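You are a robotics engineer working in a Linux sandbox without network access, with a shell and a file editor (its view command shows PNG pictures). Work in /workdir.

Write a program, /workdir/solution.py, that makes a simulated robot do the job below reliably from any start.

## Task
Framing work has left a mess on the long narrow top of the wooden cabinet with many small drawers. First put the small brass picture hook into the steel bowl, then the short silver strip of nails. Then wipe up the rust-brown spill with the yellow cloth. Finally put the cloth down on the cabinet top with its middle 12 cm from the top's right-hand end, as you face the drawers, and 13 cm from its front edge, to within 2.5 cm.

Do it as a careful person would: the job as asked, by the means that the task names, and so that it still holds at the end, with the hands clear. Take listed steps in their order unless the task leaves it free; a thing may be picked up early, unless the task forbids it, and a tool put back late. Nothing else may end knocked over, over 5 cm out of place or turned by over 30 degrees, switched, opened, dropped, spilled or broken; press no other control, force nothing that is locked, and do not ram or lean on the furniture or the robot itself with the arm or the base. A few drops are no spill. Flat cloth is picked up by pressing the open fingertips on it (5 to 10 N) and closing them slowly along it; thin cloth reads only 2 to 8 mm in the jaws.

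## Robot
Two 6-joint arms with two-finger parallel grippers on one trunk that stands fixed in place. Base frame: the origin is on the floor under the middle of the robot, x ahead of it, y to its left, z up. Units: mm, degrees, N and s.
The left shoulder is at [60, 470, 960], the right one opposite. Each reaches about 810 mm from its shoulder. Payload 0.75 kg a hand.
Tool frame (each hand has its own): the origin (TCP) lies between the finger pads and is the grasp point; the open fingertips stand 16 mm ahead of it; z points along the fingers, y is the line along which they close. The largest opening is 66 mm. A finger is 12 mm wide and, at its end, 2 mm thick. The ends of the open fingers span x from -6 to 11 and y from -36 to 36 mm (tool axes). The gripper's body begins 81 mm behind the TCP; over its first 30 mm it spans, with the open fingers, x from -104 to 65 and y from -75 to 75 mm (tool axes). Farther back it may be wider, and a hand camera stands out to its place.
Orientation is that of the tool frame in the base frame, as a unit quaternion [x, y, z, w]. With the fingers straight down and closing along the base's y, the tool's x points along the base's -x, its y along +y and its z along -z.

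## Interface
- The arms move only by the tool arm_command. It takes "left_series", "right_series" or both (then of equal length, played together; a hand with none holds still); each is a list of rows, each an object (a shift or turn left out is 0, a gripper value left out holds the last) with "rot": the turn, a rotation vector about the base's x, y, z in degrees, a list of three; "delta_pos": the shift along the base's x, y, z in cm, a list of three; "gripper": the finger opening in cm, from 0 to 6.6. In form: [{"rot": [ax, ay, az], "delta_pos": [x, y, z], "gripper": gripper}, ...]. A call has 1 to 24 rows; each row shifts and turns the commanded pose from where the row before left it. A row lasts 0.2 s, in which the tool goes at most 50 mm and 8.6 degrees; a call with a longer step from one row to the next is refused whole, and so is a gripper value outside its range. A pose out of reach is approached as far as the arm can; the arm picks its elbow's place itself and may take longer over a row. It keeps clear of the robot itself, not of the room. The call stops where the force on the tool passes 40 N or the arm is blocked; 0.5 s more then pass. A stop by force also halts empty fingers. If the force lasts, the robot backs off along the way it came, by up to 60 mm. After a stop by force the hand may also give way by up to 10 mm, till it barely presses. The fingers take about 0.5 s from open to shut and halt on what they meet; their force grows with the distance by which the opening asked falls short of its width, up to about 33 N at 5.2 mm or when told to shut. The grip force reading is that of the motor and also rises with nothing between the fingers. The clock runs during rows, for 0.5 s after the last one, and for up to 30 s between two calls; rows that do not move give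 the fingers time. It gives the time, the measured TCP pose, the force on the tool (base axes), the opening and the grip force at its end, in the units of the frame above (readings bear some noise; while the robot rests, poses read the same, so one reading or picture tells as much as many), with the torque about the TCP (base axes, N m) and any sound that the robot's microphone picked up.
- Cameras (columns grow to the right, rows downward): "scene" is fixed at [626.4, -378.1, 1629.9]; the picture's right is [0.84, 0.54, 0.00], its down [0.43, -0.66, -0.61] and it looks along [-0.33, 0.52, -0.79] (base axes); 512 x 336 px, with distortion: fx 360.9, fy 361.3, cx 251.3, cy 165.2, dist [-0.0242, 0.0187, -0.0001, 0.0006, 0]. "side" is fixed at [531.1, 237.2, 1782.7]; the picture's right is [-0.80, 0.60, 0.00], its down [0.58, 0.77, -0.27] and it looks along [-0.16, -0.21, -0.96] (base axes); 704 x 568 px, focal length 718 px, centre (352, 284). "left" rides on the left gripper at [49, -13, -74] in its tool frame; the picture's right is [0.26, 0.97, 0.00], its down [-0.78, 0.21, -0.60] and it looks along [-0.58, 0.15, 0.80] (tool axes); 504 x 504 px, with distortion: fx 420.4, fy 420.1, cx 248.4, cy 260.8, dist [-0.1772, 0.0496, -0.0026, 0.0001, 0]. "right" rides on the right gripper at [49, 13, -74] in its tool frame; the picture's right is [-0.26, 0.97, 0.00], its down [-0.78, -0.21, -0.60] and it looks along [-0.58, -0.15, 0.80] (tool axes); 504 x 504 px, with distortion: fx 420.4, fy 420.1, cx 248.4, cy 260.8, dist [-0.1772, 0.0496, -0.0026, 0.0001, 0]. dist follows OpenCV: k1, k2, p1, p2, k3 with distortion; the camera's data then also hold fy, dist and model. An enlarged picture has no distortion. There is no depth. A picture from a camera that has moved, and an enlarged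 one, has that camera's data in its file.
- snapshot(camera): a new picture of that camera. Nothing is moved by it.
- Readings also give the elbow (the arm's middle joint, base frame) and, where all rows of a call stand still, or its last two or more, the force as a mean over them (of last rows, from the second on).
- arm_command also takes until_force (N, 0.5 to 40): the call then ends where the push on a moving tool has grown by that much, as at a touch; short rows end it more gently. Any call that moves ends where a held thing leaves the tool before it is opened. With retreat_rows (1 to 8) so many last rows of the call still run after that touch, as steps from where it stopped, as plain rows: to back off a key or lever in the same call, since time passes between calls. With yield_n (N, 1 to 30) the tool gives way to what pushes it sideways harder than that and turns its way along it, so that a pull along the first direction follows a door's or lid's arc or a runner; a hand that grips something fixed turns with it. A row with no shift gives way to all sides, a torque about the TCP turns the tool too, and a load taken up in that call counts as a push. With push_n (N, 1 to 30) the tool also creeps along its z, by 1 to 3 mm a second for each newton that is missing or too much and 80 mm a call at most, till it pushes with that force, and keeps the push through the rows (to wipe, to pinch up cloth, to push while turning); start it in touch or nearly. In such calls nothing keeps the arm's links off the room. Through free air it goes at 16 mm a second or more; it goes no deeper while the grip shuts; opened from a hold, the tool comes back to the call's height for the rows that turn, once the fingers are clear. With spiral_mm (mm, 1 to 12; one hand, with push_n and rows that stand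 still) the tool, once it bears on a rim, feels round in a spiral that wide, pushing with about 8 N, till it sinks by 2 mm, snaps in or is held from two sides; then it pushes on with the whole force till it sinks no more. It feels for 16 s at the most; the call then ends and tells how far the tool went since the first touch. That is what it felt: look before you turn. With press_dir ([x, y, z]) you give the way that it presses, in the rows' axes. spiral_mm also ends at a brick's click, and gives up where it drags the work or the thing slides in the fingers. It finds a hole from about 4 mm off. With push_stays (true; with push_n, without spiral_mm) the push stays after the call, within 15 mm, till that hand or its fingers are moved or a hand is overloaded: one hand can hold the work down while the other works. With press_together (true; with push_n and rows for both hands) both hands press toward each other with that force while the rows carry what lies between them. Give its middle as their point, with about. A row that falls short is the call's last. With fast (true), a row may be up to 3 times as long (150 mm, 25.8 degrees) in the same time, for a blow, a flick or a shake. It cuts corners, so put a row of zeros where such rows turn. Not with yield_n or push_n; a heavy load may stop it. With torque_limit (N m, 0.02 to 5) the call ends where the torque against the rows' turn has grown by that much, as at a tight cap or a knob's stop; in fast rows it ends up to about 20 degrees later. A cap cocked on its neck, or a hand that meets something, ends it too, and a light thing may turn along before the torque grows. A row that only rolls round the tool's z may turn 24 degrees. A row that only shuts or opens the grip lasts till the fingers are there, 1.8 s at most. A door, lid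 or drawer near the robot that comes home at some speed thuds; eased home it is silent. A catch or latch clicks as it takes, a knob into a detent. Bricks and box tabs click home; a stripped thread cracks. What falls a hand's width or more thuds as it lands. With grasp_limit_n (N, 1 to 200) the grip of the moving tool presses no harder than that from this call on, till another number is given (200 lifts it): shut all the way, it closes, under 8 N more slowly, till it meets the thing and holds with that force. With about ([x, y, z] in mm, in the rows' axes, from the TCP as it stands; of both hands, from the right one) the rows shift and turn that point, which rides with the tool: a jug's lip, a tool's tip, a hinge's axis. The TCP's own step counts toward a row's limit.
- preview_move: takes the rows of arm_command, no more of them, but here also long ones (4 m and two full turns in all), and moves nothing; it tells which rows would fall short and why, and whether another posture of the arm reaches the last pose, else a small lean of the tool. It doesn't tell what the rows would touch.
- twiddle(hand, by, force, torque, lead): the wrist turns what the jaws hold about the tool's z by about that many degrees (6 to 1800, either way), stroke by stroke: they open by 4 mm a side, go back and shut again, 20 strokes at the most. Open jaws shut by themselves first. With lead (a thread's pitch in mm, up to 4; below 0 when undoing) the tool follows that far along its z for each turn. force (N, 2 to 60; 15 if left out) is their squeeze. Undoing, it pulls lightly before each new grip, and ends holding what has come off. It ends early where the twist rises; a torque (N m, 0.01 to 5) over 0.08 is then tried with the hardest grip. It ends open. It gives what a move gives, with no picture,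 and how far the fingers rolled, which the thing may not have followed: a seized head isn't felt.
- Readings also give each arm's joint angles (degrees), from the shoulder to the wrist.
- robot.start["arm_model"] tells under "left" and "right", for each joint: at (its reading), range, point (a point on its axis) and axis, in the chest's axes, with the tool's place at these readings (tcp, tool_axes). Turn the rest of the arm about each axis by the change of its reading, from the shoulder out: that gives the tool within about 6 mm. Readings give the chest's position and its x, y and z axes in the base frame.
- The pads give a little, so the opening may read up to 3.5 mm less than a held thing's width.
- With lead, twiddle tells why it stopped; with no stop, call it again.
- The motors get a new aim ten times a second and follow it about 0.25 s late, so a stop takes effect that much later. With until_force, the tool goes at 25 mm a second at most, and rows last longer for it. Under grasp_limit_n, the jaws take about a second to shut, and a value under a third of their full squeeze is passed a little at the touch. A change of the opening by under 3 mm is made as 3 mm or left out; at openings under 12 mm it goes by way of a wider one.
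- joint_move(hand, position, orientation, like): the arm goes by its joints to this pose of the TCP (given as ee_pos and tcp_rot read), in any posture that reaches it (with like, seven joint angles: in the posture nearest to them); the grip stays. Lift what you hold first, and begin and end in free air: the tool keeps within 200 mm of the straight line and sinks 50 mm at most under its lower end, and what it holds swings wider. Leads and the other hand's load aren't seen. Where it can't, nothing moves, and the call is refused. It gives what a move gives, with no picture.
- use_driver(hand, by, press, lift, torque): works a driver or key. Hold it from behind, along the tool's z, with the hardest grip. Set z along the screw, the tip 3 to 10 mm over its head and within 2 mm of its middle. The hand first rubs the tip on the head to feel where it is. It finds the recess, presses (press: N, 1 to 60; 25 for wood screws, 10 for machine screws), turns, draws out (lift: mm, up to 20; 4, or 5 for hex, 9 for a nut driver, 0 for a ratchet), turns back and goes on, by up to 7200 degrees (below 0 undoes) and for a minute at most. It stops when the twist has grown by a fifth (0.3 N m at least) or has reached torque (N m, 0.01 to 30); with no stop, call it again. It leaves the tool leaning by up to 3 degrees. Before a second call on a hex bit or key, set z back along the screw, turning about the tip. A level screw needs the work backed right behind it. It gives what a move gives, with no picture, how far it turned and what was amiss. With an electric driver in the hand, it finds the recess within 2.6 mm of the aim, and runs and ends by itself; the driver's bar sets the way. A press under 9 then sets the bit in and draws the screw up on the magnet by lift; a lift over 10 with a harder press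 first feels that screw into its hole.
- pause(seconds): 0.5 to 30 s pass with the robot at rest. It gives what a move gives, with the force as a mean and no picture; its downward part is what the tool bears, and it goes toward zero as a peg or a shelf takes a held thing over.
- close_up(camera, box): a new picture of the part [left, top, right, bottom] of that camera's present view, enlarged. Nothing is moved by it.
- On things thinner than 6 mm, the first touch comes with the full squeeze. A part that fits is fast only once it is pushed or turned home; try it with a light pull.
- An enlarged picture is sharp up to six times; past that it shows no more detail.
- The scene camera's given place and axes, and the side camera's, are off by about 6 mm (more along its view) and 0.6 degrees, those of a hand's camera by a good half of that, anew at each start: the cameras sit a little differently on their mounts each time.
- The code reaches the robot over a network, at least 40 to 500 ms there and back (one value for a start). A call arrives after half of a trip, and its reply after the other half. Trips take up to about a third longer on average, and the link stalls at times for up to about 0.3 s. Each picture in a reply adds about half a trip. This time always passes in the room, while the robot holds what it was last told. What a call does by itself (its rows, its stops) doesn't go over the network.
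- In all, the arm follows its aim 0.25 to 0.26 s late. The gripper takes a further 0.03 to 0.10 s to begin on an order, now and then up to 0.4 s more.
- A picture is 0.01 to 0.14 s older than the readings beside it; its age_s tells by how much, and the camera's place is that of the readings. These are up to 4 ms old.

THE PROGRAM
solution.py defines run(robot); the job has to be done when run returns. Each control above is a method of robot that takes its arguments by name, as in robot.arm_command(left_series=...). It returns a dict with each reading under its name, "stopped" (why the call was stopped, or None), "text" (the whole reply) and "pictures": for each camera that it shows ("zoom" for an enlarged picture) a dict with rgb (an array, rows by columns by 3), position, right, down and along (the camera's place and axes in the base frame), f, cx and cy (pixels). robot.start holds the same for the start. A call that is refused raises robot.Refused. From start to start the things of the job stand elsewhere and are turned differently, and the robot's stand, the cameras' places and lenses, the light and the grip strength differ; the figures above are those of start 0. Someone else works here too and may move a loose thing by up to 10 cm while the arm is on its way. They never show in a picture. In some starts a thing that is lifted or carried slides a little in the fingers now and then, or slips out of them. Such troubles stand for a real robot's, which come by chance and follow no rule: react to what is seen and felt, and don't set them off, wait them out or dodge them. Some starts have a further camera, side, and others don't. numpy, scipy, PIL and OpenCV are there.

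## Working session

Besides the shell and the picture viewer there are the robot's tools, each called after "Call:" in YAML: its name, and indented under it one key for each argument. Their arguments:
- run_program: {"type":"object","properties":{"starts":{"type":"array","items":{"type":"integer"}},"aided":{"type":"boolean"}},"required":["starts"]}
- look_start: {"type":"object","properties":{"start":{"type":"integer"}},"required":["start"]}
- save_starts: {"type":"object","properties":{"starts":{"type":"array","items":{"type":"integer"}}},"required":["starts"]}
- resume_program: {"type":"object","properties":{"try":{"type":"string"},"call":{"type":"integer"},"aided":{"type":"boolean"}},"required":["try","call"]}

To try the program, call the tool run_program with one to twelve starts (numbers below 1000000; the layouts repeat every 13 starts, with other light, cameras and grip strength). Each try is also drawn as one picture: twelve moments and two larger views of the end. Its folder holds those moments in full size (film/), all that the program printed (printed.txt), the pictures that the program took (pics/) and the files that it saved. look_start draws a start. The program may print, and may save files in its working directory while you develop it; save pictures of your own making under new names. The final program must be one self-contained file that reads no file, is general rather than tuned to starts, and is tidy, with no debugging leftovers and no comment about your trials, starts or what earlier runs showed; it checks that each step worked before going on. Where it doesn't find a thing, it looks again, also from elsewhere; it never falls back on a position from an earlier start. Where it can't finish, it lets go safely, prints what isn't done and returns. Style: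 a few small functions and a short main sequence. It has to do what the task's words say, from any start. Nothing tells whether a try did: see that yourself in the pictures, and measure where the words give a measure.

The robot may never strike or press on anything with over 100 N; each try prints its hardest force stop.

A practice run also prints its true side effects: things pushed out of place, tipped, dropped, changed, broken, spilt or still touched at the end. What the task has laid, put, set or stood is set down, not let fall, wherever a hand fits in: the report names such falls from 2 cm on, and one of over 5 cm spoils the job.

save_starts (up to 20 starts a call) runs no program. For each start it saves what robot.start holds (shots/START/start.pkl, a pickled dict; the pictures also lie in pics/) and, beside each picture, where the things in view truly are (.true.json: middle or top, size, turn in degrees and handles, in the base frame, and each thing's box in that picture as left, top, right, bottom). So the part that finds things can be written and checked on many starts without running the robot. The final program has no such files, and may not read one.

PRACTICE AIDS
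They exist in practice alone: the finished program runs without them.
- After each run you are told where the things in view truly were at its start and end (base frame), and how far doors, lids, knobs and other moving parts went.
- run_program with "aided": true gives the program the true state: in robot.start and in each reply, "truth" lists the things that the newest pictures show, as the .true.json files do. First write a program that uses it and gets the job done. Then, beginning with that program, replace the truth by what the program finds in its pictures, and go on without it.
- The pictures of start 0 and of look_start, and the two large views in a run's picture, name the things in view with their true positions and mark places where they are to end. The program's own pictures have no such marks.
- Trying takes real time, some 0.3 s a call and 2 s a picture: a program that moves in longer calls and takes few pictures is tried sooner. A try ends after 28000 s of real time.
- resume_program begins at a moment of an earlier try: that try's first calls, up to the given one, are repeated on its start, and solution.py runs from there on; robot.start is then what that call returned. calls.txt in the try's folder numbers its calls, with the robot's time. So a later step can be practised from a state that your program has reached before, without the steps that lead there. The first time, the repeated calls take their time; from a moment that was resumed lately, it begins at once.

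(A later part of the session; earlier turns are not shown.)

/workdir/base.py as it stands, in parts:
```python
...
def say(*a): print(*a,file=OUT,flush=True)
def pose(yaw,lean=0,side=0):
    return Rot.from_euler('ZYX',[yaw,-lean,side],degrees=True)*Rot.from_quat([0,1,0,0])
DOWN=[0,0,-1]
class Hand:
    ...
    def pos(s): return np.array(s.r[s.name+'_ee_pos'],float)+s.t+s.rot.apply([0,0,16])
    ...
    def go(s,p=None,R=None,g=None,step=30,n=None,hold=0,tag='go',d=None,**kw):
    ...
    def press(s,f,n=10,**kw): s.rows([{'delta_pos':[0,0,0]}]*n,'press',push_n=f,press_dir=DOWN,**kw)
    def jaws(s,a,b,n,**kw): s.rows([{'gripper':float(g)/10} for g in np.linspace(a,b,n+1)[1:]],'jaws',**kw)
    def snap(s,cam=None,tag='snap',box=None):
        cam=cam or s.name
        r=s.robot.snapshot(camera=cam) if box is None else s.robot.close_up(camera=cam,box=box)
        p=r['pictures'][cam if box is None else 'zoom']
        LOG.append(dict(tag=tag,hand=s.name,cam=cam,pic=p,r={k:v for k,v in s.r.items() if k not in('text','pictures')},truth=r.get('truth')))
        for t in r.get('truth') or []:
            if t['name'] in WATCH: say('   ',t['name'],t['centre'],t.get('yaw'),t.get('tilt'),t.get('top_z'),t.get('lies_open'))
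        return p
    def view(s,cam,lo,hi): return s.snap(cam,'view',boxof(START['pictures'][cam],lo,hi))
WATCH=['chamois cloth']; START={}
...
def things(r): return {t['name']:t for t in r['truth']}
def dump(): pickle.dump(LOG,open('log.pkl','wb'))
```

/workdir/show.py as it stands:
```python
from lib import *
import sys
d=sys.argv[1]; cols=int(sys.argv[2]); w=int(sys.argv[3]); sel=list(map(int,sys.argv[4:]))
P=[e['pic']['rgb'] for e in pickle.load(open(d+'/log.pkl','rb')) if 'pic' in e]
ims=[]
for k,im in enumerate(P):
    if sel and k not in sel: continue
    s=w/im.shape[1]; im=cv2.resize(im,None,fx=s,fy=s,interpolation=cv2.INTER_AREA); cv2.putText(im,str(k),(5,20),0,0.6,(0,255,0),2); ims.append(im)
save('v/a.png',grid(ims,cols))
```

Call:
run_program:
  starts: [0]
  aided: true

```text
start 0: the program ran to its end; ended at 44 s after 28 calls; force stops 0; side effects: chamois is still touched; picture: runs/004_start0/film.png
truly, at the start (base frame, mm): picture hook middle [386.0, 118.0, 865.0], turned -131.0 degrees; weighing bowl middle [523.0, 264.0, 888.0], turned -70.0 degrees; nail strip middle [441.0, 110.0, 863.0], turned 78.0 degrees; chamois cloth middle [493.0, -123.0, 859.0], its own corners [[415.0, -40.0, 864.0], [410.0, -196.0, 859.0], [567.0, -204.0, 860.0], [572.0, -46.0, 859.0]], 100% lying open; glaze library top top [490.0, 500.0, 858.0], turned -90.0 degrees; deep teal drawer middle [447.0, 105.0, 780.0], slid to 0.0 (shut 0.0, open 172.0); deep black drawer middle [447.0, 263.0, 780.0], slid to 0.0 (shut 0.0, open 172.0); deep cream drawer middle [447.0, -53.0, 780.0], slid to 0.0 (shut 0.0, open 172.0); deep grey drawer middle [447.0, -211.0, 780.0], slid to 0.0 (shut 0.0, open 172.0); deep red drawer middle [447.0,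 421.0, 780.0], slid to 0.0 (shut 0.0, open 172.0); mid teal drawer middle [447.0, 105.0, 687.0], slid to 0.0 (shut 0.0, open 172.0)
truly, at the end (base frame, mm): picture hook middle [386.0, 118.0, 865.0], turned -131.0 degrees; weighing bowl middle [523.0, 264.0, 888.0], turned -70.0 degrees; nail strip middle [441.0, 110.0, 863.0], turned 78.0 degrees; chamois cloth middle [513.0, -97.0, 954.0], its own corners [[497.0, -114.0, 888.0], [445.0, -159.0, 1001.0], [518.0, -123.0, 897.0], [549.0, -11.0, 934.0]], 31% lying open; glaze library top top [490.0, 500.0, 858.0], turned -90.0 degrees; deep cream drawer middle [447.0, -53.0, 780.0], slid to 0.0 (shut 0.0, open 172.0); deep grey drawer middle [447.0, -211.0, 780.0], slid to 0.0 (shut 0.0, open 172.0); deep teal drawer middle [447.0, 105.0, 780.0], slid to 0.0 (shut 0.0, open 172.0); mid cream drawer middle [447.0, -53.0, 687.0], slid to 0.0 (shut 0.0, open 172.0); canvas cloth middle [789.0, -248.0, 861.0], its own corners [[915.0, -404.0, 862.0], [917.0, -106.0, 861.0], [673.0, -98.0, 861.0], [671.0, -396.0, 862.0]], 100% lying open; mid teal drawer middle [447.0, 105.0, 687.0], slid to 0.0 (shut 0.0, open 172.0); dipping tongs middle [488.0, 524.0, 862.0], turned -90.0 degrees; dipping tongs leg middle [491.0, 521.0, 862.0], turned to 0.0 degrees (shut 0.0, open 40.0); deep black drawer middle [447.0, 263.0, 780.0], slid to 0.0 (shut 0.0, open 172.0); deep red drawer middle [447.0, 421.0, 780.0], slid to 0.0 (shut 0.0, open 172.0); soft cream drawer middle [447.0, -53.0, 594.0], slid to 0.0 (shut 0.0, open 172.0)
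truly, parts that move: deep teal drawer slides from 0 (shut) to 172 (open) mm: 0 at the start, 0 to 0 on the way, 0 at the end; deep black drawer slides from 0 (shut) to 172 (open) mm: 0 at the start, 0 to 0 on the way, 0 at the end; deep cream drawer slides from 0 (shut) to 172 (open) mm: 0 at the start, 0 to 0 on the way, 0 at the end; deep grey drawer slides from 0 (shut) to 172 (open) mm: 0 at the start, 0 to 0 on the way, 0 at the end; deep red drawer slides from 0 (shut) to 172 (open) mm: 0 at the start, 0 to 0 on the way, 0 at the end; mid teal drawer slides from 0 (shut) to 172 (open) mm: 0 at the start, 0 to 0 on the way, 0 at the end; dipping tongs leg turns from 0 (shut) to 40 (open) degrees: 0 at the start, 0 to 0 on the way, 0 at the end; deep yellow drawer slides from 0 (shut) to 172 (open) mm: 0 at the start, 0 to 0 on the way, 0 at the end
```

```bash
cd /workdir; d=$(ls -d runs/* | tail -1); cat $d/out.txt; python3 show.py $d 5 380
```

```text
go t 1.9 tip [ 303.2  324.8 1100.3] [-0.   0.2 -0.1] F [10.3, -7.3, 7.0] w 66.1 0.1 
go t 4.8 tip [ 489.8 -122.7  945.4] [ 45.3 -39.7   0.9] F [3.3, 2.3, 7.1] w 66.1 0.1 
go t 6.0 tip [ 494.7 -124.4  898.8] [ 44.9 -40.5   0.2] F [1.4, 1.5, 4.7] w 66.1 0.0 
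go t 7.4 tip [ 492.9 -124.1  878.9] [ 44.6 -39.8   0.3] F [2.7, 1.3, 5.9] w 66.1 0.0 
press t 10.3 tip [ 495.7 -121.8  867.3] [ 45.4 -41.   -0.4] F [0.2, -1.9, 11.4] w 65.8 0.2 
press t 12.1 tip [ 495.8 -121.8  867.3] [ 45.5 -41.1  -0.4] F [-0.6, -0.5, 10.7] w 66.1 0.0 
    chamois cloth [496.0, -121.0, 859.0] None None 864.0 1.0
    chamois cloth [496.0, -121.0, 859.0] None None 864.0 1.0
jaws t 17.3 tip [ 497.4 -121.7  867.2] [ 45.1 -41.7  -0.6] F [-4.5, -4.4, 9.2] w 2.3 18.5 
    chamois cloth [493.0, -121.0, 870.0] None None 897.0 0.63
    chamois cloth [493.0, -121.0, 870.0] None None 897.0 0.63
go t 19.8 tip [ 490.4 -125.9  867.1] [ 44.8 -38.1   0.1] F [-0.5, -0.7, -6.1] w 2.3 18.0 
    chamois cloth [486.0, -124.0, 871.0] None None 900.0 0.62
    chamois cloth [486.0, -124.0, 871.0] None None 901.0 0.62
go t 23.3 tip [511.1   3.  878.7] [ 45.  -39.4   0. ] F [-13.5, -15.2, -0.2] w 2.3 18.3 
    chamois cloth [505.0, 5.0, 874.0] None None 909.0 0.63
go t 26.0 tip [509.2 -94.  867.2] [ 45.  -38.4   0.3] F [13.1, 11.2, -1.3] w 2.3 18.3 
    chamois cloth [503.0, -92.0, 870.0] None None 900.0 0.62
press t 30.4 tip [513.2 -91.8 867.3] [ 45.1 -41.    0.1] F [0.1, 1.3, 11.5] w 2.3 18.1 
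go t 34.6 tip [529.4  61.3 867.8] [ 45.  -41.9  -0.3] F [-12.1, -17.9, 10.0] w 2.3 17.8 
    chamois cloth [521.0, 63.0, 868.0] None None 898.0 0.62
    chamois cloth [521.0, 63.0, 868.0] None None 898.0 0.62
go t 39.6 tip [521.6 -84.8 867.3] [ 45.6 -41.9   0. ] F [11.0, 13.1, 12.0] w 2.3 18.5 
    chamois cloth [515.0, -82.0, 870.0] None None 895.0 0.63
    chamois cloth [515.0, -82.0, 870.0] None None 895.0 0.63
go t 43.1 tip [518.  -95.6 975.4] [ 44.8 -37.3   0.6] F [0.4, 1.0, -8.3] w 2.3 18.0 
    chamois cloth [514.0, -98.0, 954.0] None None 1006.0 0.32
    chamois cloth [514.0, -97.0, 954.0] None None 1007.0 0.32
```

View /workdir/v/a.png

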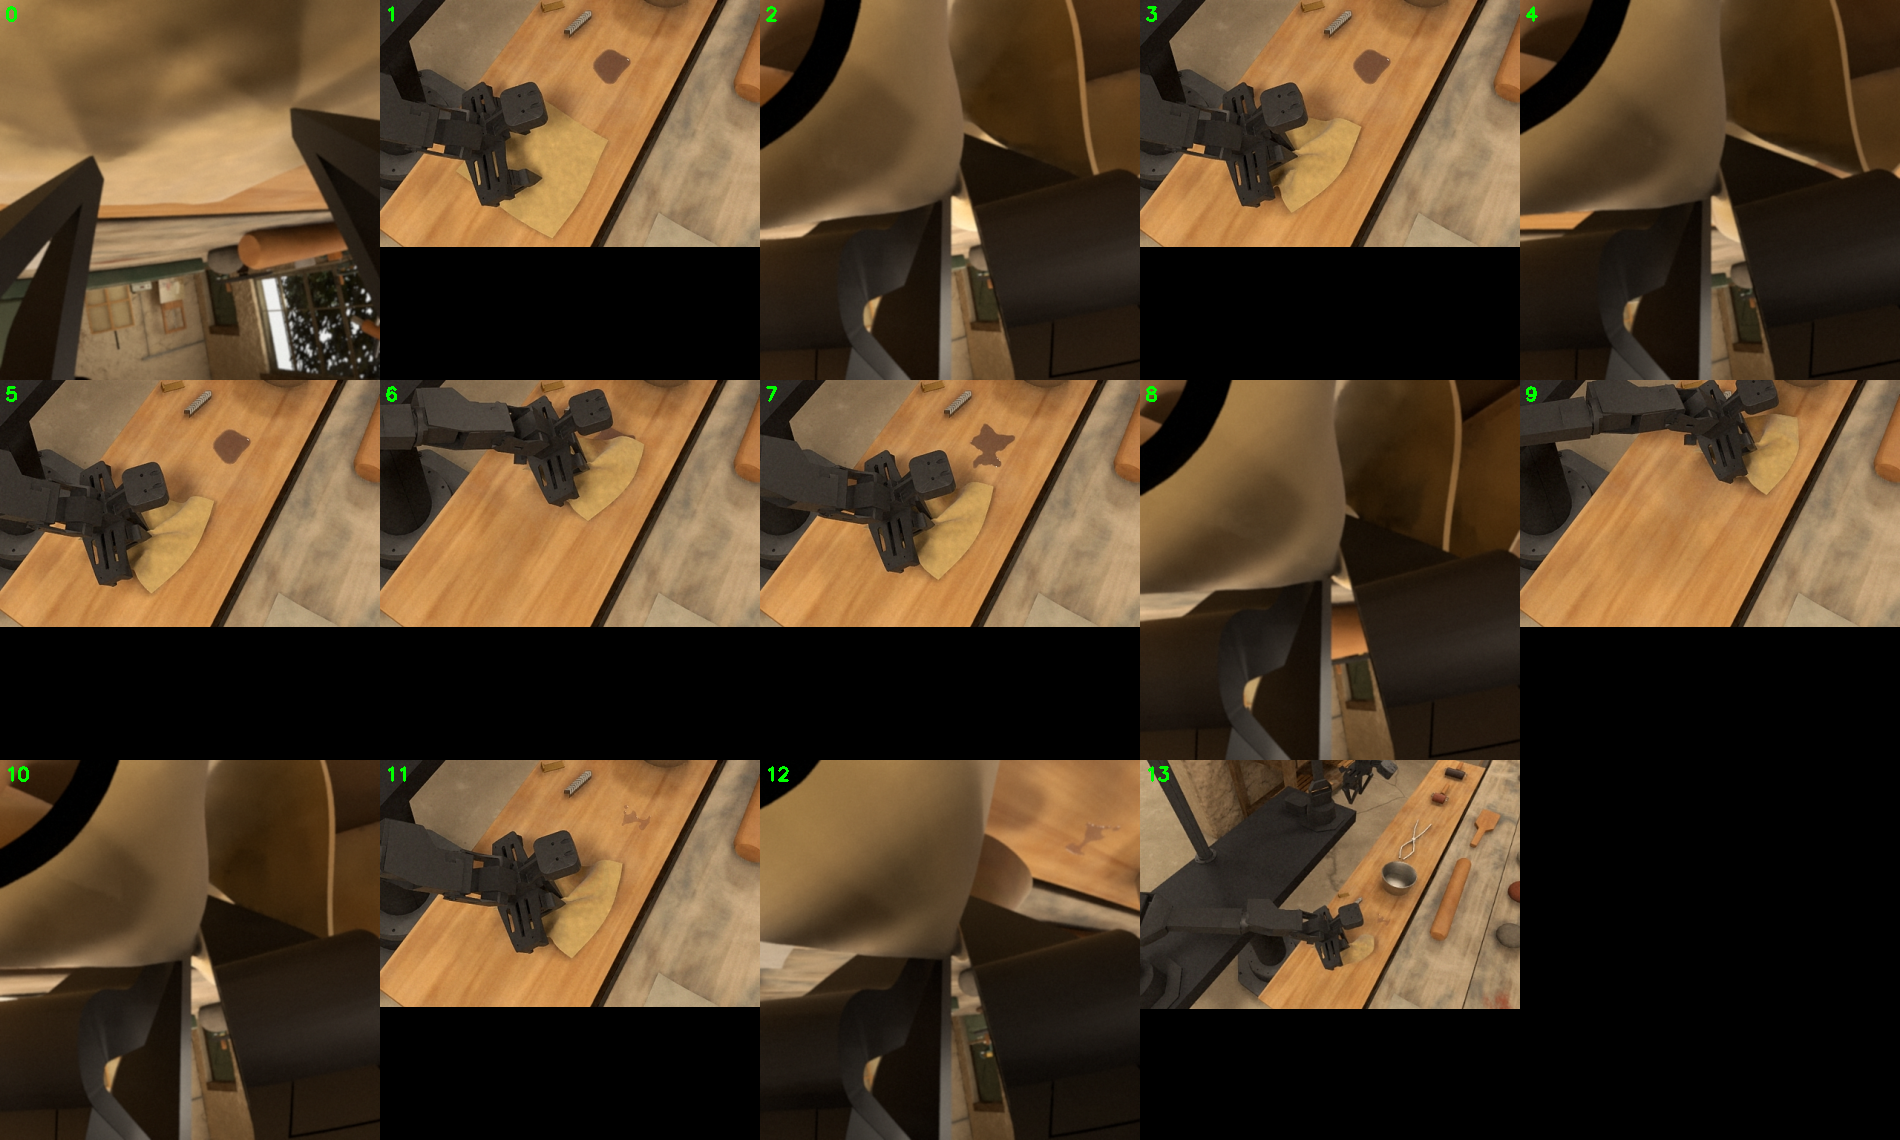

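```bash
cd /workdir; cat base.py - > solution.py <<'E'
def polar(r,a): return np.array([60+r*np.cos(np.radians(a)),-470+r*np.sin(np.radians(a))])
def run(robot):
    s=robot.start; START.update(s)
    L,R=Hand(robot,'left'),Hand(robot,'right',(-1.3,0.6,1.5),(1,-7,-3))
    V=lambda:R.view('side',(480,-30),(660,170))
    V()
    R.go([543,-123,930],pose(42,40),g=66); R.go([543,-123,895],pose(42,40)); R.go([543,-123,876],pose(42,40),step=10)
    R.press(6,8)
    R.jaws(66,0,10,push_n=6,press_dir=DOWN); R.snap('side')
    def path(pts,step=16):
        rows=[];p=R.pos[:2]
        for q in pts:
            n=int(np.ceil(np.linalg.norm(q-p)/step)); rows+=[{'delta_pos':[*((q-p)/n/10),0]}]*n; p=q
        R.rows(rows,'path',push_n=5,press_dir=DOWN)
    for k in range(3):
        path([polar(700,42),polar(735,43),polar(735,51),polar(735,42),polar(710,42),polar(710,51),polar(640,40)]); V()
    path([np.array([540,-190.])]); path([np.array([540,-190.])]); R.snap('side')
    R.jaws(0,66,8,push_n=5,press_dir=DOWN); R.snap('side')
    R.go(d=[0,0,80],step=20); R.go([380,-250,1080],pose(0)); R.snap('side'); R.snap(); V()
    dump()
E
```

```text
(no output)
```

Call:
run_program:
  starts: [1]
  aided: true

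```text
start 1: the program ran to its end; ended at 53 s after 26 calls; force stops 0; side effects: none; picture: runs/005_start1/film.png
truly, at the start (base frame, mm): picture hook middle [473.0, 122.0, 865.0], turned 140.0 degrees; weighing bowl middle [577.0, 275.0, 888.0], turned 91.0 degrees; nail strip middle [423.0, 54.0, 863.0], turned -111.0 degrees; chamois cloth middle [543.0, -123.0, 859.0], its own corners [[465.0, -40.0, 864.0], [460.0, -196.0, 859.0], [617.0, -204.0, 860.0], [622.0, -46.0, 859.0]], 100% lying open; glaze library top top [540.0, 500.0, 858.0], turned -90.0 degrees; brayer roller middle [540.0, 850.0, 878.0], turned to 0.3 degrees (shut 0.0, open 360.0); deep white drawer middle [497.0, 737.0, 780.0], slid to 0.0 (shut 0.0, open 172.0); narrow ink brayer middle [540.0, 924.0, 870.0], turned -90.0 degrees; deep brown drawer middle [497.0, 895.0, 780.0], slid to 0.0 (shut 0.0, open 172.0); dipping tongs middle [538.0, 524.0, 862.0], turned -90.0 degrees; dipping tongs leg middle [541.0, 521.0, 862.0], turned to 0.0 degrees (shut 0.0, open 40.0); deep yellow drawer middle [497.0, 579.0, 780.0], slid to 0.0 (shut 0.0, open 172.0); deep cream drawer middle [497.0, -53.0, 780.0], slid to 0.0 (shut 0.0, open 172.0); deep grey drawer middle [497.0, -211.0, 780.0], slid to 0.0 (shut 0.0, open 172.0); deep teal drawer middle [497.0, 105.0, 780.0], slid to 0.0 (shut 0.0, open 172.0)
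truly, at the end (base frame, mm): picture hook middle [473.0, 122.0, 865.0], turned 140.0 degrees; weighing bowl middle [577.0, 275.0, 888.0], turned 91.0 degrees; nail strip middle [423.0, 54.0, 863.0], turned -111.0 degrees; chamois cloth middle [536.0, -196.0, 862.0], its own corners [[473.0, -105.0, 862.0], [444.0, -255.0, 859.0], [598.0, -283.0, 859.0], [617.0, -128.0, 867.0]], 98% lying open; glaze library top top [540.0, 500.0, 858.0], turned -90.0 degrees; brayer roller middle [540.0, 850.0, 878.0], turned to 0.3 degrees (shut 0.0, open 360.0); deep grey drawer middle [497.0, -211.0, 780.0], slid to 0.0 (shut 0.0, open 172.0); deep white drawer middle [497.0, 737.0, 780.0], slid to 0.0 (shut 0.0, open 172.0); narrow ink brayer middle [540.0, 924.0, 870.0], turned -90.0 degrees; deep brown drawer middle [497.0, 895.0, 780.0], slid to 0.0 (shut 0.0, open 172.0); dipping tongs middle [538.0, 524.0, 862.0], turned -90.0 degrees; dipping tongs leg middle [541.0, 521.0, 862.0], turned to 0.0 degrees (shut 0.0, open 40.0); deep cream drawer middle [497.0, -53.0, 780.0], slid to 0.0 (shut 0.0, open 172.0); deep yellow drawer middle [497.0, 579.0, 780.0], slid to 0.0 (shut 0.0, open 172.0); mid grey drawer middle [497.0, -211.0, 687.0], slid to 0.0 (shut 0.0, open 172.0)
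truly, parts that move: brayer roller turns from 0 (shut) to 360 (open) degrees: 0.3 at the start, 0.3 to 0.3 on the way, 0.3 at the end; deep white drawer slides from 0 (shut) to 172 (open) mm: 0 at the start, 0 to 0 on the way, 0 at the end; deep brown drawer slides from 0 (shut) to 172 (open) mm: 0 at the start, 0 to 0 on the way, 0 at the end; dipping tongs leg turns from 0 (shut) to 40 (open) degrees: 0 at the start, 0 to 0 on the way, 0 at the end; deep yellow drawer slides from 0 (shut) to 172 (open) mm: 0 at the start, 0 to 0 on the way, 0 at the end; deep cream drawer slides from 0 (shut) to 172 (open) mm: 0 at the start, 0 to 0 on the way, 0 at the end; deep grey drawer slides from 0 (shut) to 172 (open) mm: 0 at the start, 0 to 0 on the way, 0 at the end; deep teal drawer slides from 0 (shut) to 172 (open) mm: 0 at the start, 0 to 0 on the way, 0 at the end
```

```bash
cd /workdir; d=$(ls -d runs/* | tail -1); cat $d/out.txt; python3 show.py $d 5 380
```

```text
    chamois cloth [543.0, -123.0, 859.0] None None 864.0 1.0
go t 3.2 tip [ 539.8 -124.9  935.7] [ 42.1 -40.1   1. ] F [-1.7, 0.0, 4.5] w 65.9 0.0 
go t 4.2 tip [ 544.5 -125.1  896.9] [ 41.7 -39.9   0.5] F [4.4, 1.6, 7.0] w 65.9 0.0 
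go t 5.5 tip [ 543.2 -122.9  874.9] [ 41.9 -39.7  -0.2] F [4.5, 2.5, 6.3] w 65.9 0.1 
press t 7.7 tip [ 545.8 -121.3  866.8] [ 42.3 -41.3  -0.7] F [5.7, 3.4, 11.5] w 65.9 0.0 
jaws t 12.3 tip [ 546.2 -119.7  866.4] [ 42.3 -41.8  -0.6] F [0.0, -1.5, 9.9] w 2.2 33.0 
    chamois cloth [542.0, -119.0, 871.0] None None 902.0 0.62
path t 22.8 tip [545.9 -48.7 866.4] [ 42.7 -41.6  -0.3] F [12.6, 16.3, 10.8] w 2.2 32.8 
    chamois cloth [545.0, -49.0, 871.0] None None 902.0 0.61
path t 32.4 tip [551.  -56.9 866.7] [ 42.7 -41.6  -0.3] F [13.7, 15.6, 10.6] w 2.2 33.2 
    chamois cloth [549.0, -57.0, 871.0] None None 899.0 0.6
path t 42.0 tip [550.5 -57.9 866.6] [ 42.7 -41.6  -0.3] F [12.6, 14.6, 10.1] w 2.2 33.2 
    chamois cloth [549.0, -57.0, 871.0] None None 899.0 0.6
path t 44.7 tip [ 544.  -191.9  865.3] [ 42.7 -41.6  -0.5] F [11.6, 7.8, 8.0] w 2.2 33.4 
path t 45.5 tip [ 542.7 -195.1  865.3] [ 42.2 -41.7  -0.6] F [14.2, 5.7, 8.6] w 2.2 32.8 
    chamois cloth [539.0, -189.0, 871.0] None None 900.0 0.59
jaws t 48.3 tip [ 541.1 -195.6  865.2] [ 43.3 -42.1  -1.2] F [5.1, 2.6, 10.0] w 65.2 0.0 
    chamois cloth [540.0, -190.0, 863.0] None None 888.0 0.94
go t 50.0 tip [ 532.1 -201.3  907.6] [ 41.7 -37.7   0.5] F [-2.8, 0.4, -8.9] w 65.5 0.1 
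go t 52.2 tip [ 388.4 -249.6 1098.3] [ 0.4 -2.3 -1.4] F [-10.7, -7.7, -11.1] w 65.5 0.2 
    chamois cloth [536.0, -196.0, 862.0] None None 877.0 0.98
    chamois cloth [536.0, -196.0, 862.0] None None 877.0 0.98
    chamois cloth [536.0, -196.0, 862.0] None None 877.0 0.98
```

View /workdir/v/a.png

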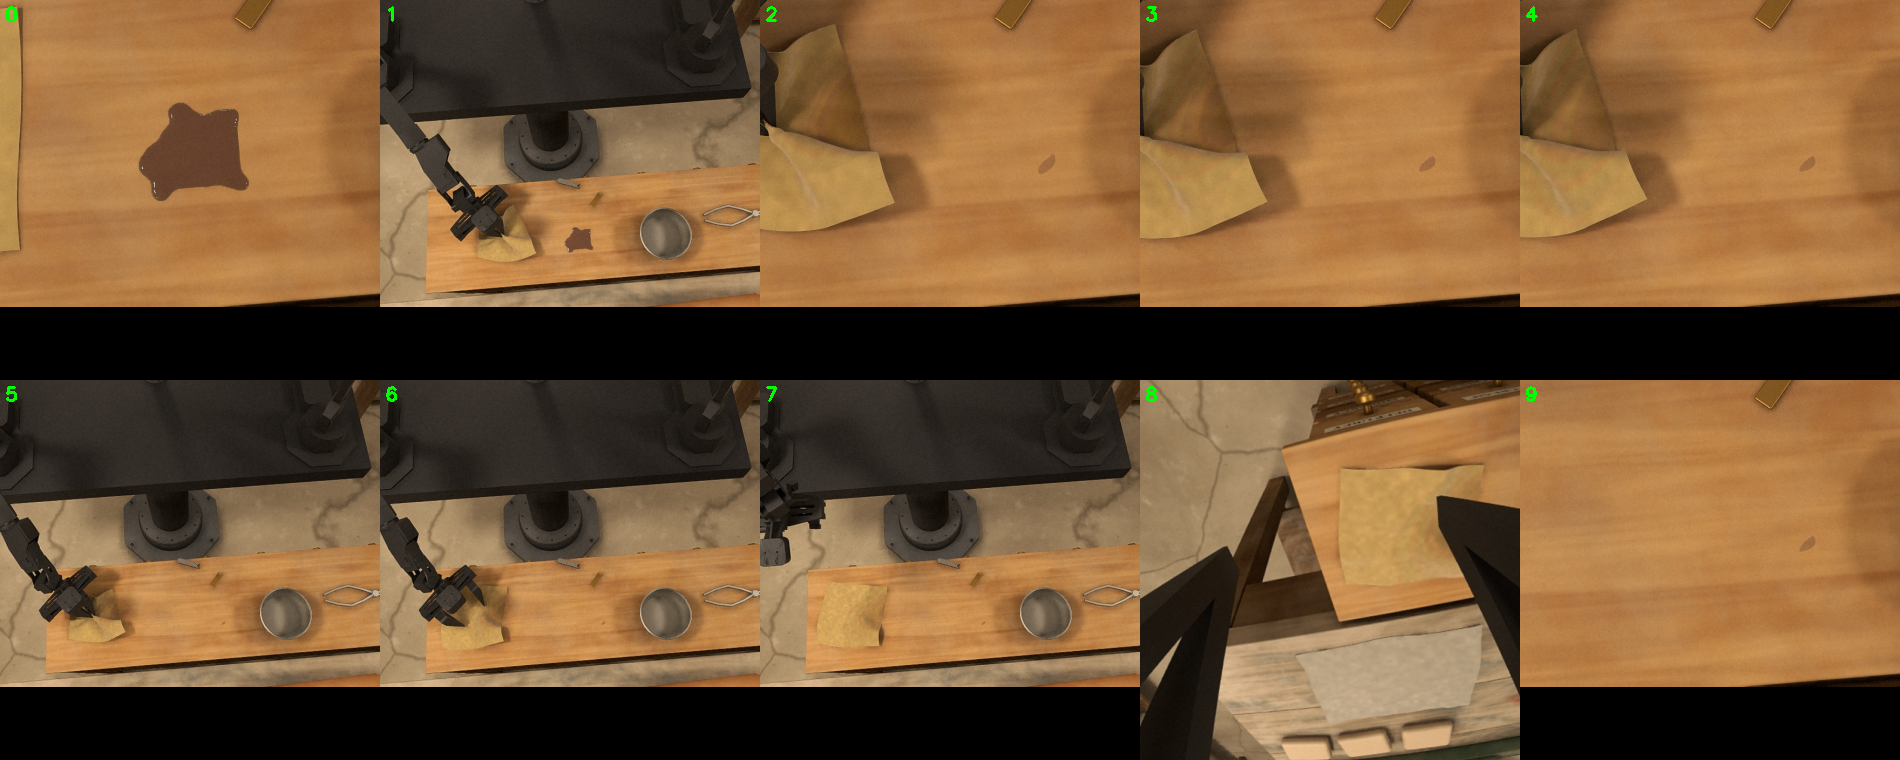

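```bash
cd /workdir; cat base.py - > solution.py <<'E'
def run(robot):
    s=robot.start; START.update(s); WATCH[:]=[]
    L=Hand(robot,'left',(2.9,-1.9,-2.9),(-2,5,-1))
    def get(n): return things(robot.snapshot(camera='side'))[n]
    def rep(n):
        try: t=get(n); say('   ',n,t['centre'],t['yaw'],t['tilt'])
        except KeyError: say('   hidden')
    def aim(t,off=0):
        y=np.radians(t['yaw']); return np.array(t['centre'][:2])+off*np.array([np.cos(y),np.sin(y)]), (t['yaw']+54+90)%180-90-54
    def grasp(n,lean,side,skew,g,off=0,f=3,zoom=False):
        say('--',n,lean,side,skew)
        p,y=aim(get(n),off); R=pose(y-skew,lean,side)
        L.go([*p,935],R,g=g); L.go([*p,905],R)
        p,y=aim(get(n),off); R=pose(y-skew,lean,side)
        L.go([*p,890],R,step=10); L.snap(); L.go([*p,874],R,step=10); L.press(f,8)
        if zoom: L.view('scene',p-70,p+70)
        L.jaws(g,0,5); L.snap(); rep(n); L.go(d=[0,0,60],step=15); L.snap(); rep(n)
    def back(g):
        L.go([*L.pos[:2],878],step=10); L.press(3,8); L.jaws(14,g,3); L.go(d=[0,0,70],step=20)
    def bowl(n,o):
        b=np.array(get('weighing bowl')['centre'][:2])+o*np.array([.54,.84]); R=pose(-33,0)
        L.go([*L.pos[:2],975]); L.go([*b,970],R); L.snap(); L.go([*b,925],R); L.go([*b,885],R,step=10); L.press(3,10); rep(n); L.view('scene',b-90,b+90);L.jaws(14,26,3); rep(n); L.go(d=[0,0,120],step=20); L.snap(); rep(n)
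    grasp('picture hook',0,0,0,30,0,zoom=True); back(30)
    grasp('picture hook',0,0,0,30,12); bowl('picture hook',14)
    grasp('nail strip',25,-12,15,30); back(30)
    grasp('nail strip',30,0,35,44); bowl('nail strip',-12)
    dump()
E
python3 -c "
exec(open('/workdir/base.py').read().replace(\"open('out.txt','w')\",'None'))
print(pose(0,0,-12).apply([0,0,1]))"
```

```text
[ 0.         -0.20791169 -0.9781476 ]
```

Call:
run_program:
  starts: [7]
  aided: true

```text
start 7: the program ran to its end; ended at 113 s after 93 calls; force stops 0; side effects: chamois was laid on the spill, not wiped over it; picture: runs/006_start7/film.png
truly, at the start (base frame, mm): picture hook middle [394.0, 68.0, 865.0], turned -129.0 degrees; weighing bowl middle [442.0, 223.0, 888.0], turned -142.0 degrees; nail strip middle [444.0, -68.0, 863.0], turned -5.0 degrees; chamois cloth middle [493.0, -173.0, 859.0], its own corners [[415.0, -90.0, 864.0], [410.0, -246.0, 859.0], [567.0, -254.0, 860.0], [572.0, -97.0, 859.0]], 100% lying open; glaze library top top [490.0, 450.0, 858.0], turned -90.0 degrees; deep teal drawer middle [447.0, 55.0, 780.0], slid to 0.0 (shut 0.0, open 172.0); deep black drawer middle [447.0, 213.0, 780.0], slid to 0.0 (shut 0.0, open 172.0); deep cream drawer middle [447.0, -103.0, 780.0], slid to 0.0 (shut 0.0, open 172.0); deep grey drawer middle [447.0, -261.0, 780.0], slid to 0.0 (shut 0.0, open 172.0); mid teal drawer middle [447.0, 55.0, 687.0], slid to 0.0 (shut 0.0, open 172.0)
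truly, at the end (base frame, mm): picture hook middle [441.0, 237.0, 871.0], turned -40.0 degrees; weighing bowl middle [442.0, 223.0, 888.0], turned -142.0 degrees; nail strip middle [433.0, 214.0, 869.0], turned -32.0 degrees; chamois cloth middle [491.0, -184.0, 859.0], its own corners [[404.0, -111.0, 864.0], [418.0, -267.0, 859.0], [574.0, -255.0, 860.0], [560.0, -98.0, 859.0]], 100% lying open; glaze library top top [490.0, 450.0, 858.0], turned -90.0 degrees; deep black drawer middle [447.0, 213.0, 780.0], slid to 0.0 (shut 0.0, open 172.0); deep teal drawer middle [447.0, 55.0, 780.0], slid to 0.0 (shut 0.0, open 172.0); deep red drawer middle [447.0, 371.0, 780.0], slid to 0.0 (shut 0.0, open 172.0); rolling pin middle [710.0, 250.0, 886.0], turned 92.0 degrees; dipping tongs middle [488.0, 474.0, 862.0], turned -90.0 degrees; dipping tongs leg middle [491.0, 471.0, 862.0], turned to 0.0 degrees (shut 0.0, open 40.0); mid black drawer middle [447.0, 213.0, 687.0], slid to 0.0 (shut 0.0, open 172.0); mid teal drawer middle [447.0, 55.0, 687.0], slid to 0.0 (shut 0.0, open 172.0); deep cream drawer middle [447.0, -103.0, 780.0], slid to 0.0 (shut 0.0, open 172.0); soft black drawer middle [447.0, 213.0, 594.0], slid to 0.0 (shut 0.0, open 172.0); deep grey drawer middle [447.0, -261.0, 780.0], slid to 0.0 (shut 0.0, open 172.0)
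truly, parts that move: deep teal drawer slides from 0 (shut) to 172 (open) mm: 0 at the start, 0 to 0 on the way, 0 at the end; deep black drawer slides from 0 (shut) to 172 (open) mm: 0 at the start, 0 to 0 on the way, 0 at the end; deep cream drawer slides from 0 (shut) to 172 (open) mm: 0 at the start, 0 to 0 on the way, 0 at the end; deep grey drawer slides from 0 (shut) to 172 (open) mm: 0 at the start, 0 to 0 on the way, 0 at the end; mid teal drawer slides from 0 (shut) to 172 (open) mm: 0 at the start, 0 to 0 on the way, 0 at the end; mid black drawer slides from 0 (shut) to 172 (open) mm: 0 at the start, 0 to 0 on the way, 0 at the end; mid cream drawer slides from 0 (shut) to 172 (open) mm: 0 at the start, 0 to 0 on the way, 0 at the end; deep red drawer slides from 0 (shut) to 172 (open) mm: 0 at the start, 0 to 0 on the way, 0 at the end
```

```bash
cd /workdir; d=$(ls -d runs/* | tail -1); cat $d/out.txt; python3 show.py $d 7 270
```

```text
-- picture hook 0 0 0
go t 4.9 tip [388.7  71.4 937.1] [-128.5   -0.5   -2.4] F [-17.1, 18.8, -5.6] w 29.9 0.1 
go t 6.1 tip [396.1  66.7 909.3] [-129.3   -0.5    0.4] F [2.6, -3.9, 6.1] w 29.9 0.0 
go t 8.8 tip [390.6   2.6 884.5] [-124.2    0.7   -0.4] F [-19.3, 27.5, -5.2] w 29.9 0.1 
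go t 10.6 tip [ 3.903e+02 -5.000e-01  8.684e+02] [-123.7    0.2   -0.2] F [12.2, -14.2, 4.4] w 29.9 0.2 
press t 13.0 tip [ 3.910e+02 -5.000e-01  8.581e+02] [-1.236e+02  1.000e-01  2.000e-01] F [10.9, -13.7, 8.1] w 29.4 0.0 
jaws t 15.4 tip [ 3.910e+02 -6.000e-01  8.581e+02] [-1.238e+02  1.000e-01  4.000e-01] F [0.0, -0.3, 2.8] w 12.9 26.1 
    picture hook [394.0, -3.0, 865.0] -124.0 0
go t 17.9 tip [ 3.905e+02 -7.000e-01  9.184e+02] [-123.9    0.2    0.3] F [-18.6, 25.1, -6.0] w 12.9 25.7 
    picture hook [394.0, -3.0, 925.0] -123.0 0
go t 20.5 tip [388.8   1.4 858.5] [-123.5    0.8   -1.6] F [21.4, -31.0, 1.3] w 12.9 26.2 
press t 22.9 tip [ 3.898e+02 -2.000e-01  8.582e+02] [-123.5    0.3   -0.2] F [14.0, -18.8, 7.0] w 12.9 26.0 
jaws t 24.9 tip [ 3.894e+02 -3.000e-01  8.583e+02] [-123.6    0.3   -0.2] F [5.8, -8.3, 4.5] w 29.9 0.1 
go t 26.5 tip [ 3.899e+02 -9.000e-01  9.311e+02] [-123.8    0.2    0.2] F [-10.5, 16.0, -3.0] w 30.4 0.0 
-- picture hook 0 0 0
go t 27.9 tip [390.2  -1.5 932.5] [-123.7    0.2    0.3] F [-2.4, 3.2, 0.3] w 30.4 0.0 ['left hand out of reach, approached as far as the arm can: row 1 (row 1: the arm is stretched; short by 13.0 mm and 0.0 degrees)']
go t 29.2 tip [386.2 -12.3 898.7] [-1.24e+02 -1.00e-01 -2.00e-01] F [-4.7, 8.5, -2.1] w 30.4 0.0 
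go t 30.7 tip [384.8 -10.6 872.1] [-123.7    0.6   -1.8] F [20.8, -27.0, -0.3] w 30.4 0.1 
go t 32.1 tip [385.4 -12.8 874.6] [-1.241e+02  1.000e-01 -1.000e-01] F [21.5, -29.6, 1.4] w 30.4 0.0 
press t 34.5 tip [385.4 -13.  858.2] [-123.9    0.     0.3] F [21.1, -28.5, 5.4] w 29.9 0.0 
jaws t 36.5 tip [384.9 -13.  858.5] [-124.4   -0.3    0.8] F [2.1, -3.4, 0.1] w 12.9 25.6 
    picture hook [396.0, -5.0, 866.0] -125.0 0
go t 39.0 tip [385.7 -13.8 929.3] [-124.5   -0.7    1.8] F [-6.3, 8.7, 0.3] w 12.9 25.6 
    picture hook [395.0, -3.0, 937.0] -124.0 2
go t 41.3 tip [386.5 -14.6 931.3] [-124.6   -0.8    2.2] F [-0.7, 0.7, 3.8] w 12.9 26.0 ['left hand out of reach, approached as far as the arm can: row 1 (row 1: the arm is stretched; short by 23.0 mm and 0.0 degrees)']
go t 45.0 tip [450.6 232.9 959.9] [-33.2   1.6   1.1] F [18.0, -11.6, 0.5] w 12.9 25.6 
go t 46.6 tip [446.4 237.  926.3] [-32.6   0.8   0.1] F [18.2, -11.1, 1.5] w 12.9 26.2 
go t 48.4 tip [450.8 235.  902.5] [-33.4  -2.4  -0.1] F [2.3, -2.7, 6.6] w 12.9 25.8 
press t 51.2 tip [451.  234.9 884.2] [-33.4  -2.5  -0.2] F [4.2, -2.6, 7.0] w 12.9 25.8 
    picture hook [442.0, 239.0, 891.0] -35.0 2
jaws t 53.9 tip [450.8 235.3 881.9] [-33.4  -2.2  -0.1] F [2.8, -1.8, 5.0] w 25.8 0.1 
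    picture hook [441.0, 237.0, 871.0] -40.0 0
go t 56.3 tip [450.2 235.5 980.6] [-33.2   0.1  -0.2] F [-0.9, 0.3, -8.5] w 25.8 0.1 
    picture hook [441.0, 237.0, 871.0] -40.0 0
-- nail strip 25 -12 15
go t 60.7 tip [445.5 -64.4 948.9] [-19.7 -26.5 -11.8] F [-18.2, 27.3, -7.2] w 29.9 0.0 
go t 61.9 tip [445.  -69.7 910.7] [-19.8 -25.9 -11.9] F [4.0, -5.8, 5.8] w 29.9 0.1 
go t 63.7 tip [441.1 -69.2 887.8] [-20.3 -24.9 -12.2] F [3.5, -7.8, 6.8] w 29.9 0.1 
go t 65.3 tip [443.1 -68.1 874.3] [-20.  -24.5 -12.1] F [-1.0, 0.6, 5.6] w 29.9 0.0 
press t 67.7 tip [443.9 -68.8 866.5] [-19.8 -24.9 -12.4] F [-3.9, 4.8, 6.7] w 29.9 0.4 
jaws t 69.7 tip [445.5 -68.3 864.7] [-19.9 -25.3 -12.3] F [-1.5, 1.6, 5.5] w 11.1 25.9 
    nail strip [442.0, -71.0, 864.0] -25.0 9
go t 72.2 tip [444.1 -65.3 902.2] [-20.3 -23.7 -10.9] F [-9.9, 14.1, -6.5] w 11.1 26.1 
    nail strip [441.0, -67.0, 902.0] -25.0 8
go t 74.5 tip [445.  -67.1 888.7] [-20.3 -24.3 -11.4] F [9.7, -14.5, 2.0] w 11.1 26.3 
press t 76.9 tip [444.8 -66.8 870.6] [-20.1 -24.7 -11.9] F [7.4, -10.8, 4.0] w 11.1 26.5 
jaws t 78.7 tip [444.9 -66.2 869.7] [-19.7 -24.5 -11.9] F [-6.1, 6.8, 0.1] w 29.9 0.1 
go t 80.3 tip [444.7 -65.8 932.7] [-19.6 -24.  -11.4] F [-15.1, 20.8, -6.8] w 29.9 0.1 
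-- nail strip 30 0 35
go t 82.8 tip [439.8 -73.7 918.2] [-61.9 -28.3  -1.1] F [21.5, -29.1, 1.0] w 44.0 0.0 
go t 83.8 tip [441.5 -70.2 905.7] [-61.9 -30.1  -0.4] F [20.4, -25.6, 0.5] w 44.0 0.0 
go t 85.4 tip [439.3 -70.7 896. ] [-62.2 -30.3   0. ] F [16.9, -21.3, 0.8] w 44.0 0.1 
go t 87.2 tip [441.3 -72.4 888.7] [-62.2 -31.4   0.4] F [8.7, -10.4, 4.0] w 44.0 0.1 
press t 89.6 tip [441.9 -73.2 874.9] [-62.1 -32.2   0.4] F [4.8, -4.9, 6.8] w 44.0 0.1 
jaws t 92.3 tip [441.4 -74.1 871.8] [-62.1 -32.1   0.4] F [5.2, -4.6, 5.2] w 10.9 23.4 
    nail strip [440.0, -76.0, 863.0] -62.0 2
go t 94.8 tip [438.4 -70.6 897.4] [-61.7 -29.3   0. ] F [-1.0, 2.2, -9.0] w 10.9 23.4 
    nail strip [438.0, -72.0, 890.0] -62.0 2
go t 97.7 tip [ 439.8  -73.9 1005.8] [-62.3 -31.8   0.3] F [-20.5, 26.6, -10.8] w 10.9 23.6 
go t 100.5 tip [437.4 206.3 962.6] [-33.2   1.1  -0.1] F [18.0, -12.3, 0.7] w 10.9 23.8 
go t 102.1 tip [433.3 216.3 925.7] [-32.9   0.4   0.2] F [17.6, -12.0, 1.2] w 10.9 23.9 
go t 103.9 tip [437.1 214.5 903.4] [-32.8  -2.2   0.1] F [3.4, -2.3, 6.7] w 10.9 23.7 
press t 106.7 tip [437.4 214.  885.8] [-32.8  -2.3   0. ] F [3.6, -2.4, 7.5] w 10.9 24.0 
    nail strip [434.0, 214.0, 883.0] -34.0 30
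jaws t 109.3 tip [435.7 213.9 883.3] [-32.8  -2.3  -0.1] F [0.2, -1.0, 3.2] w 25.8 0.1 
    nail strip [433.0, 214.0, 869.0] -32.0 0
go t 111.8 tip [435.7 213.  981.4] [-32.8   0.3  -0.2] F [-1.4, 0.2, -8.2] w 25.8 0.0 
    nail strip [433.0, 214.0, 869.0] -32.0 0
```

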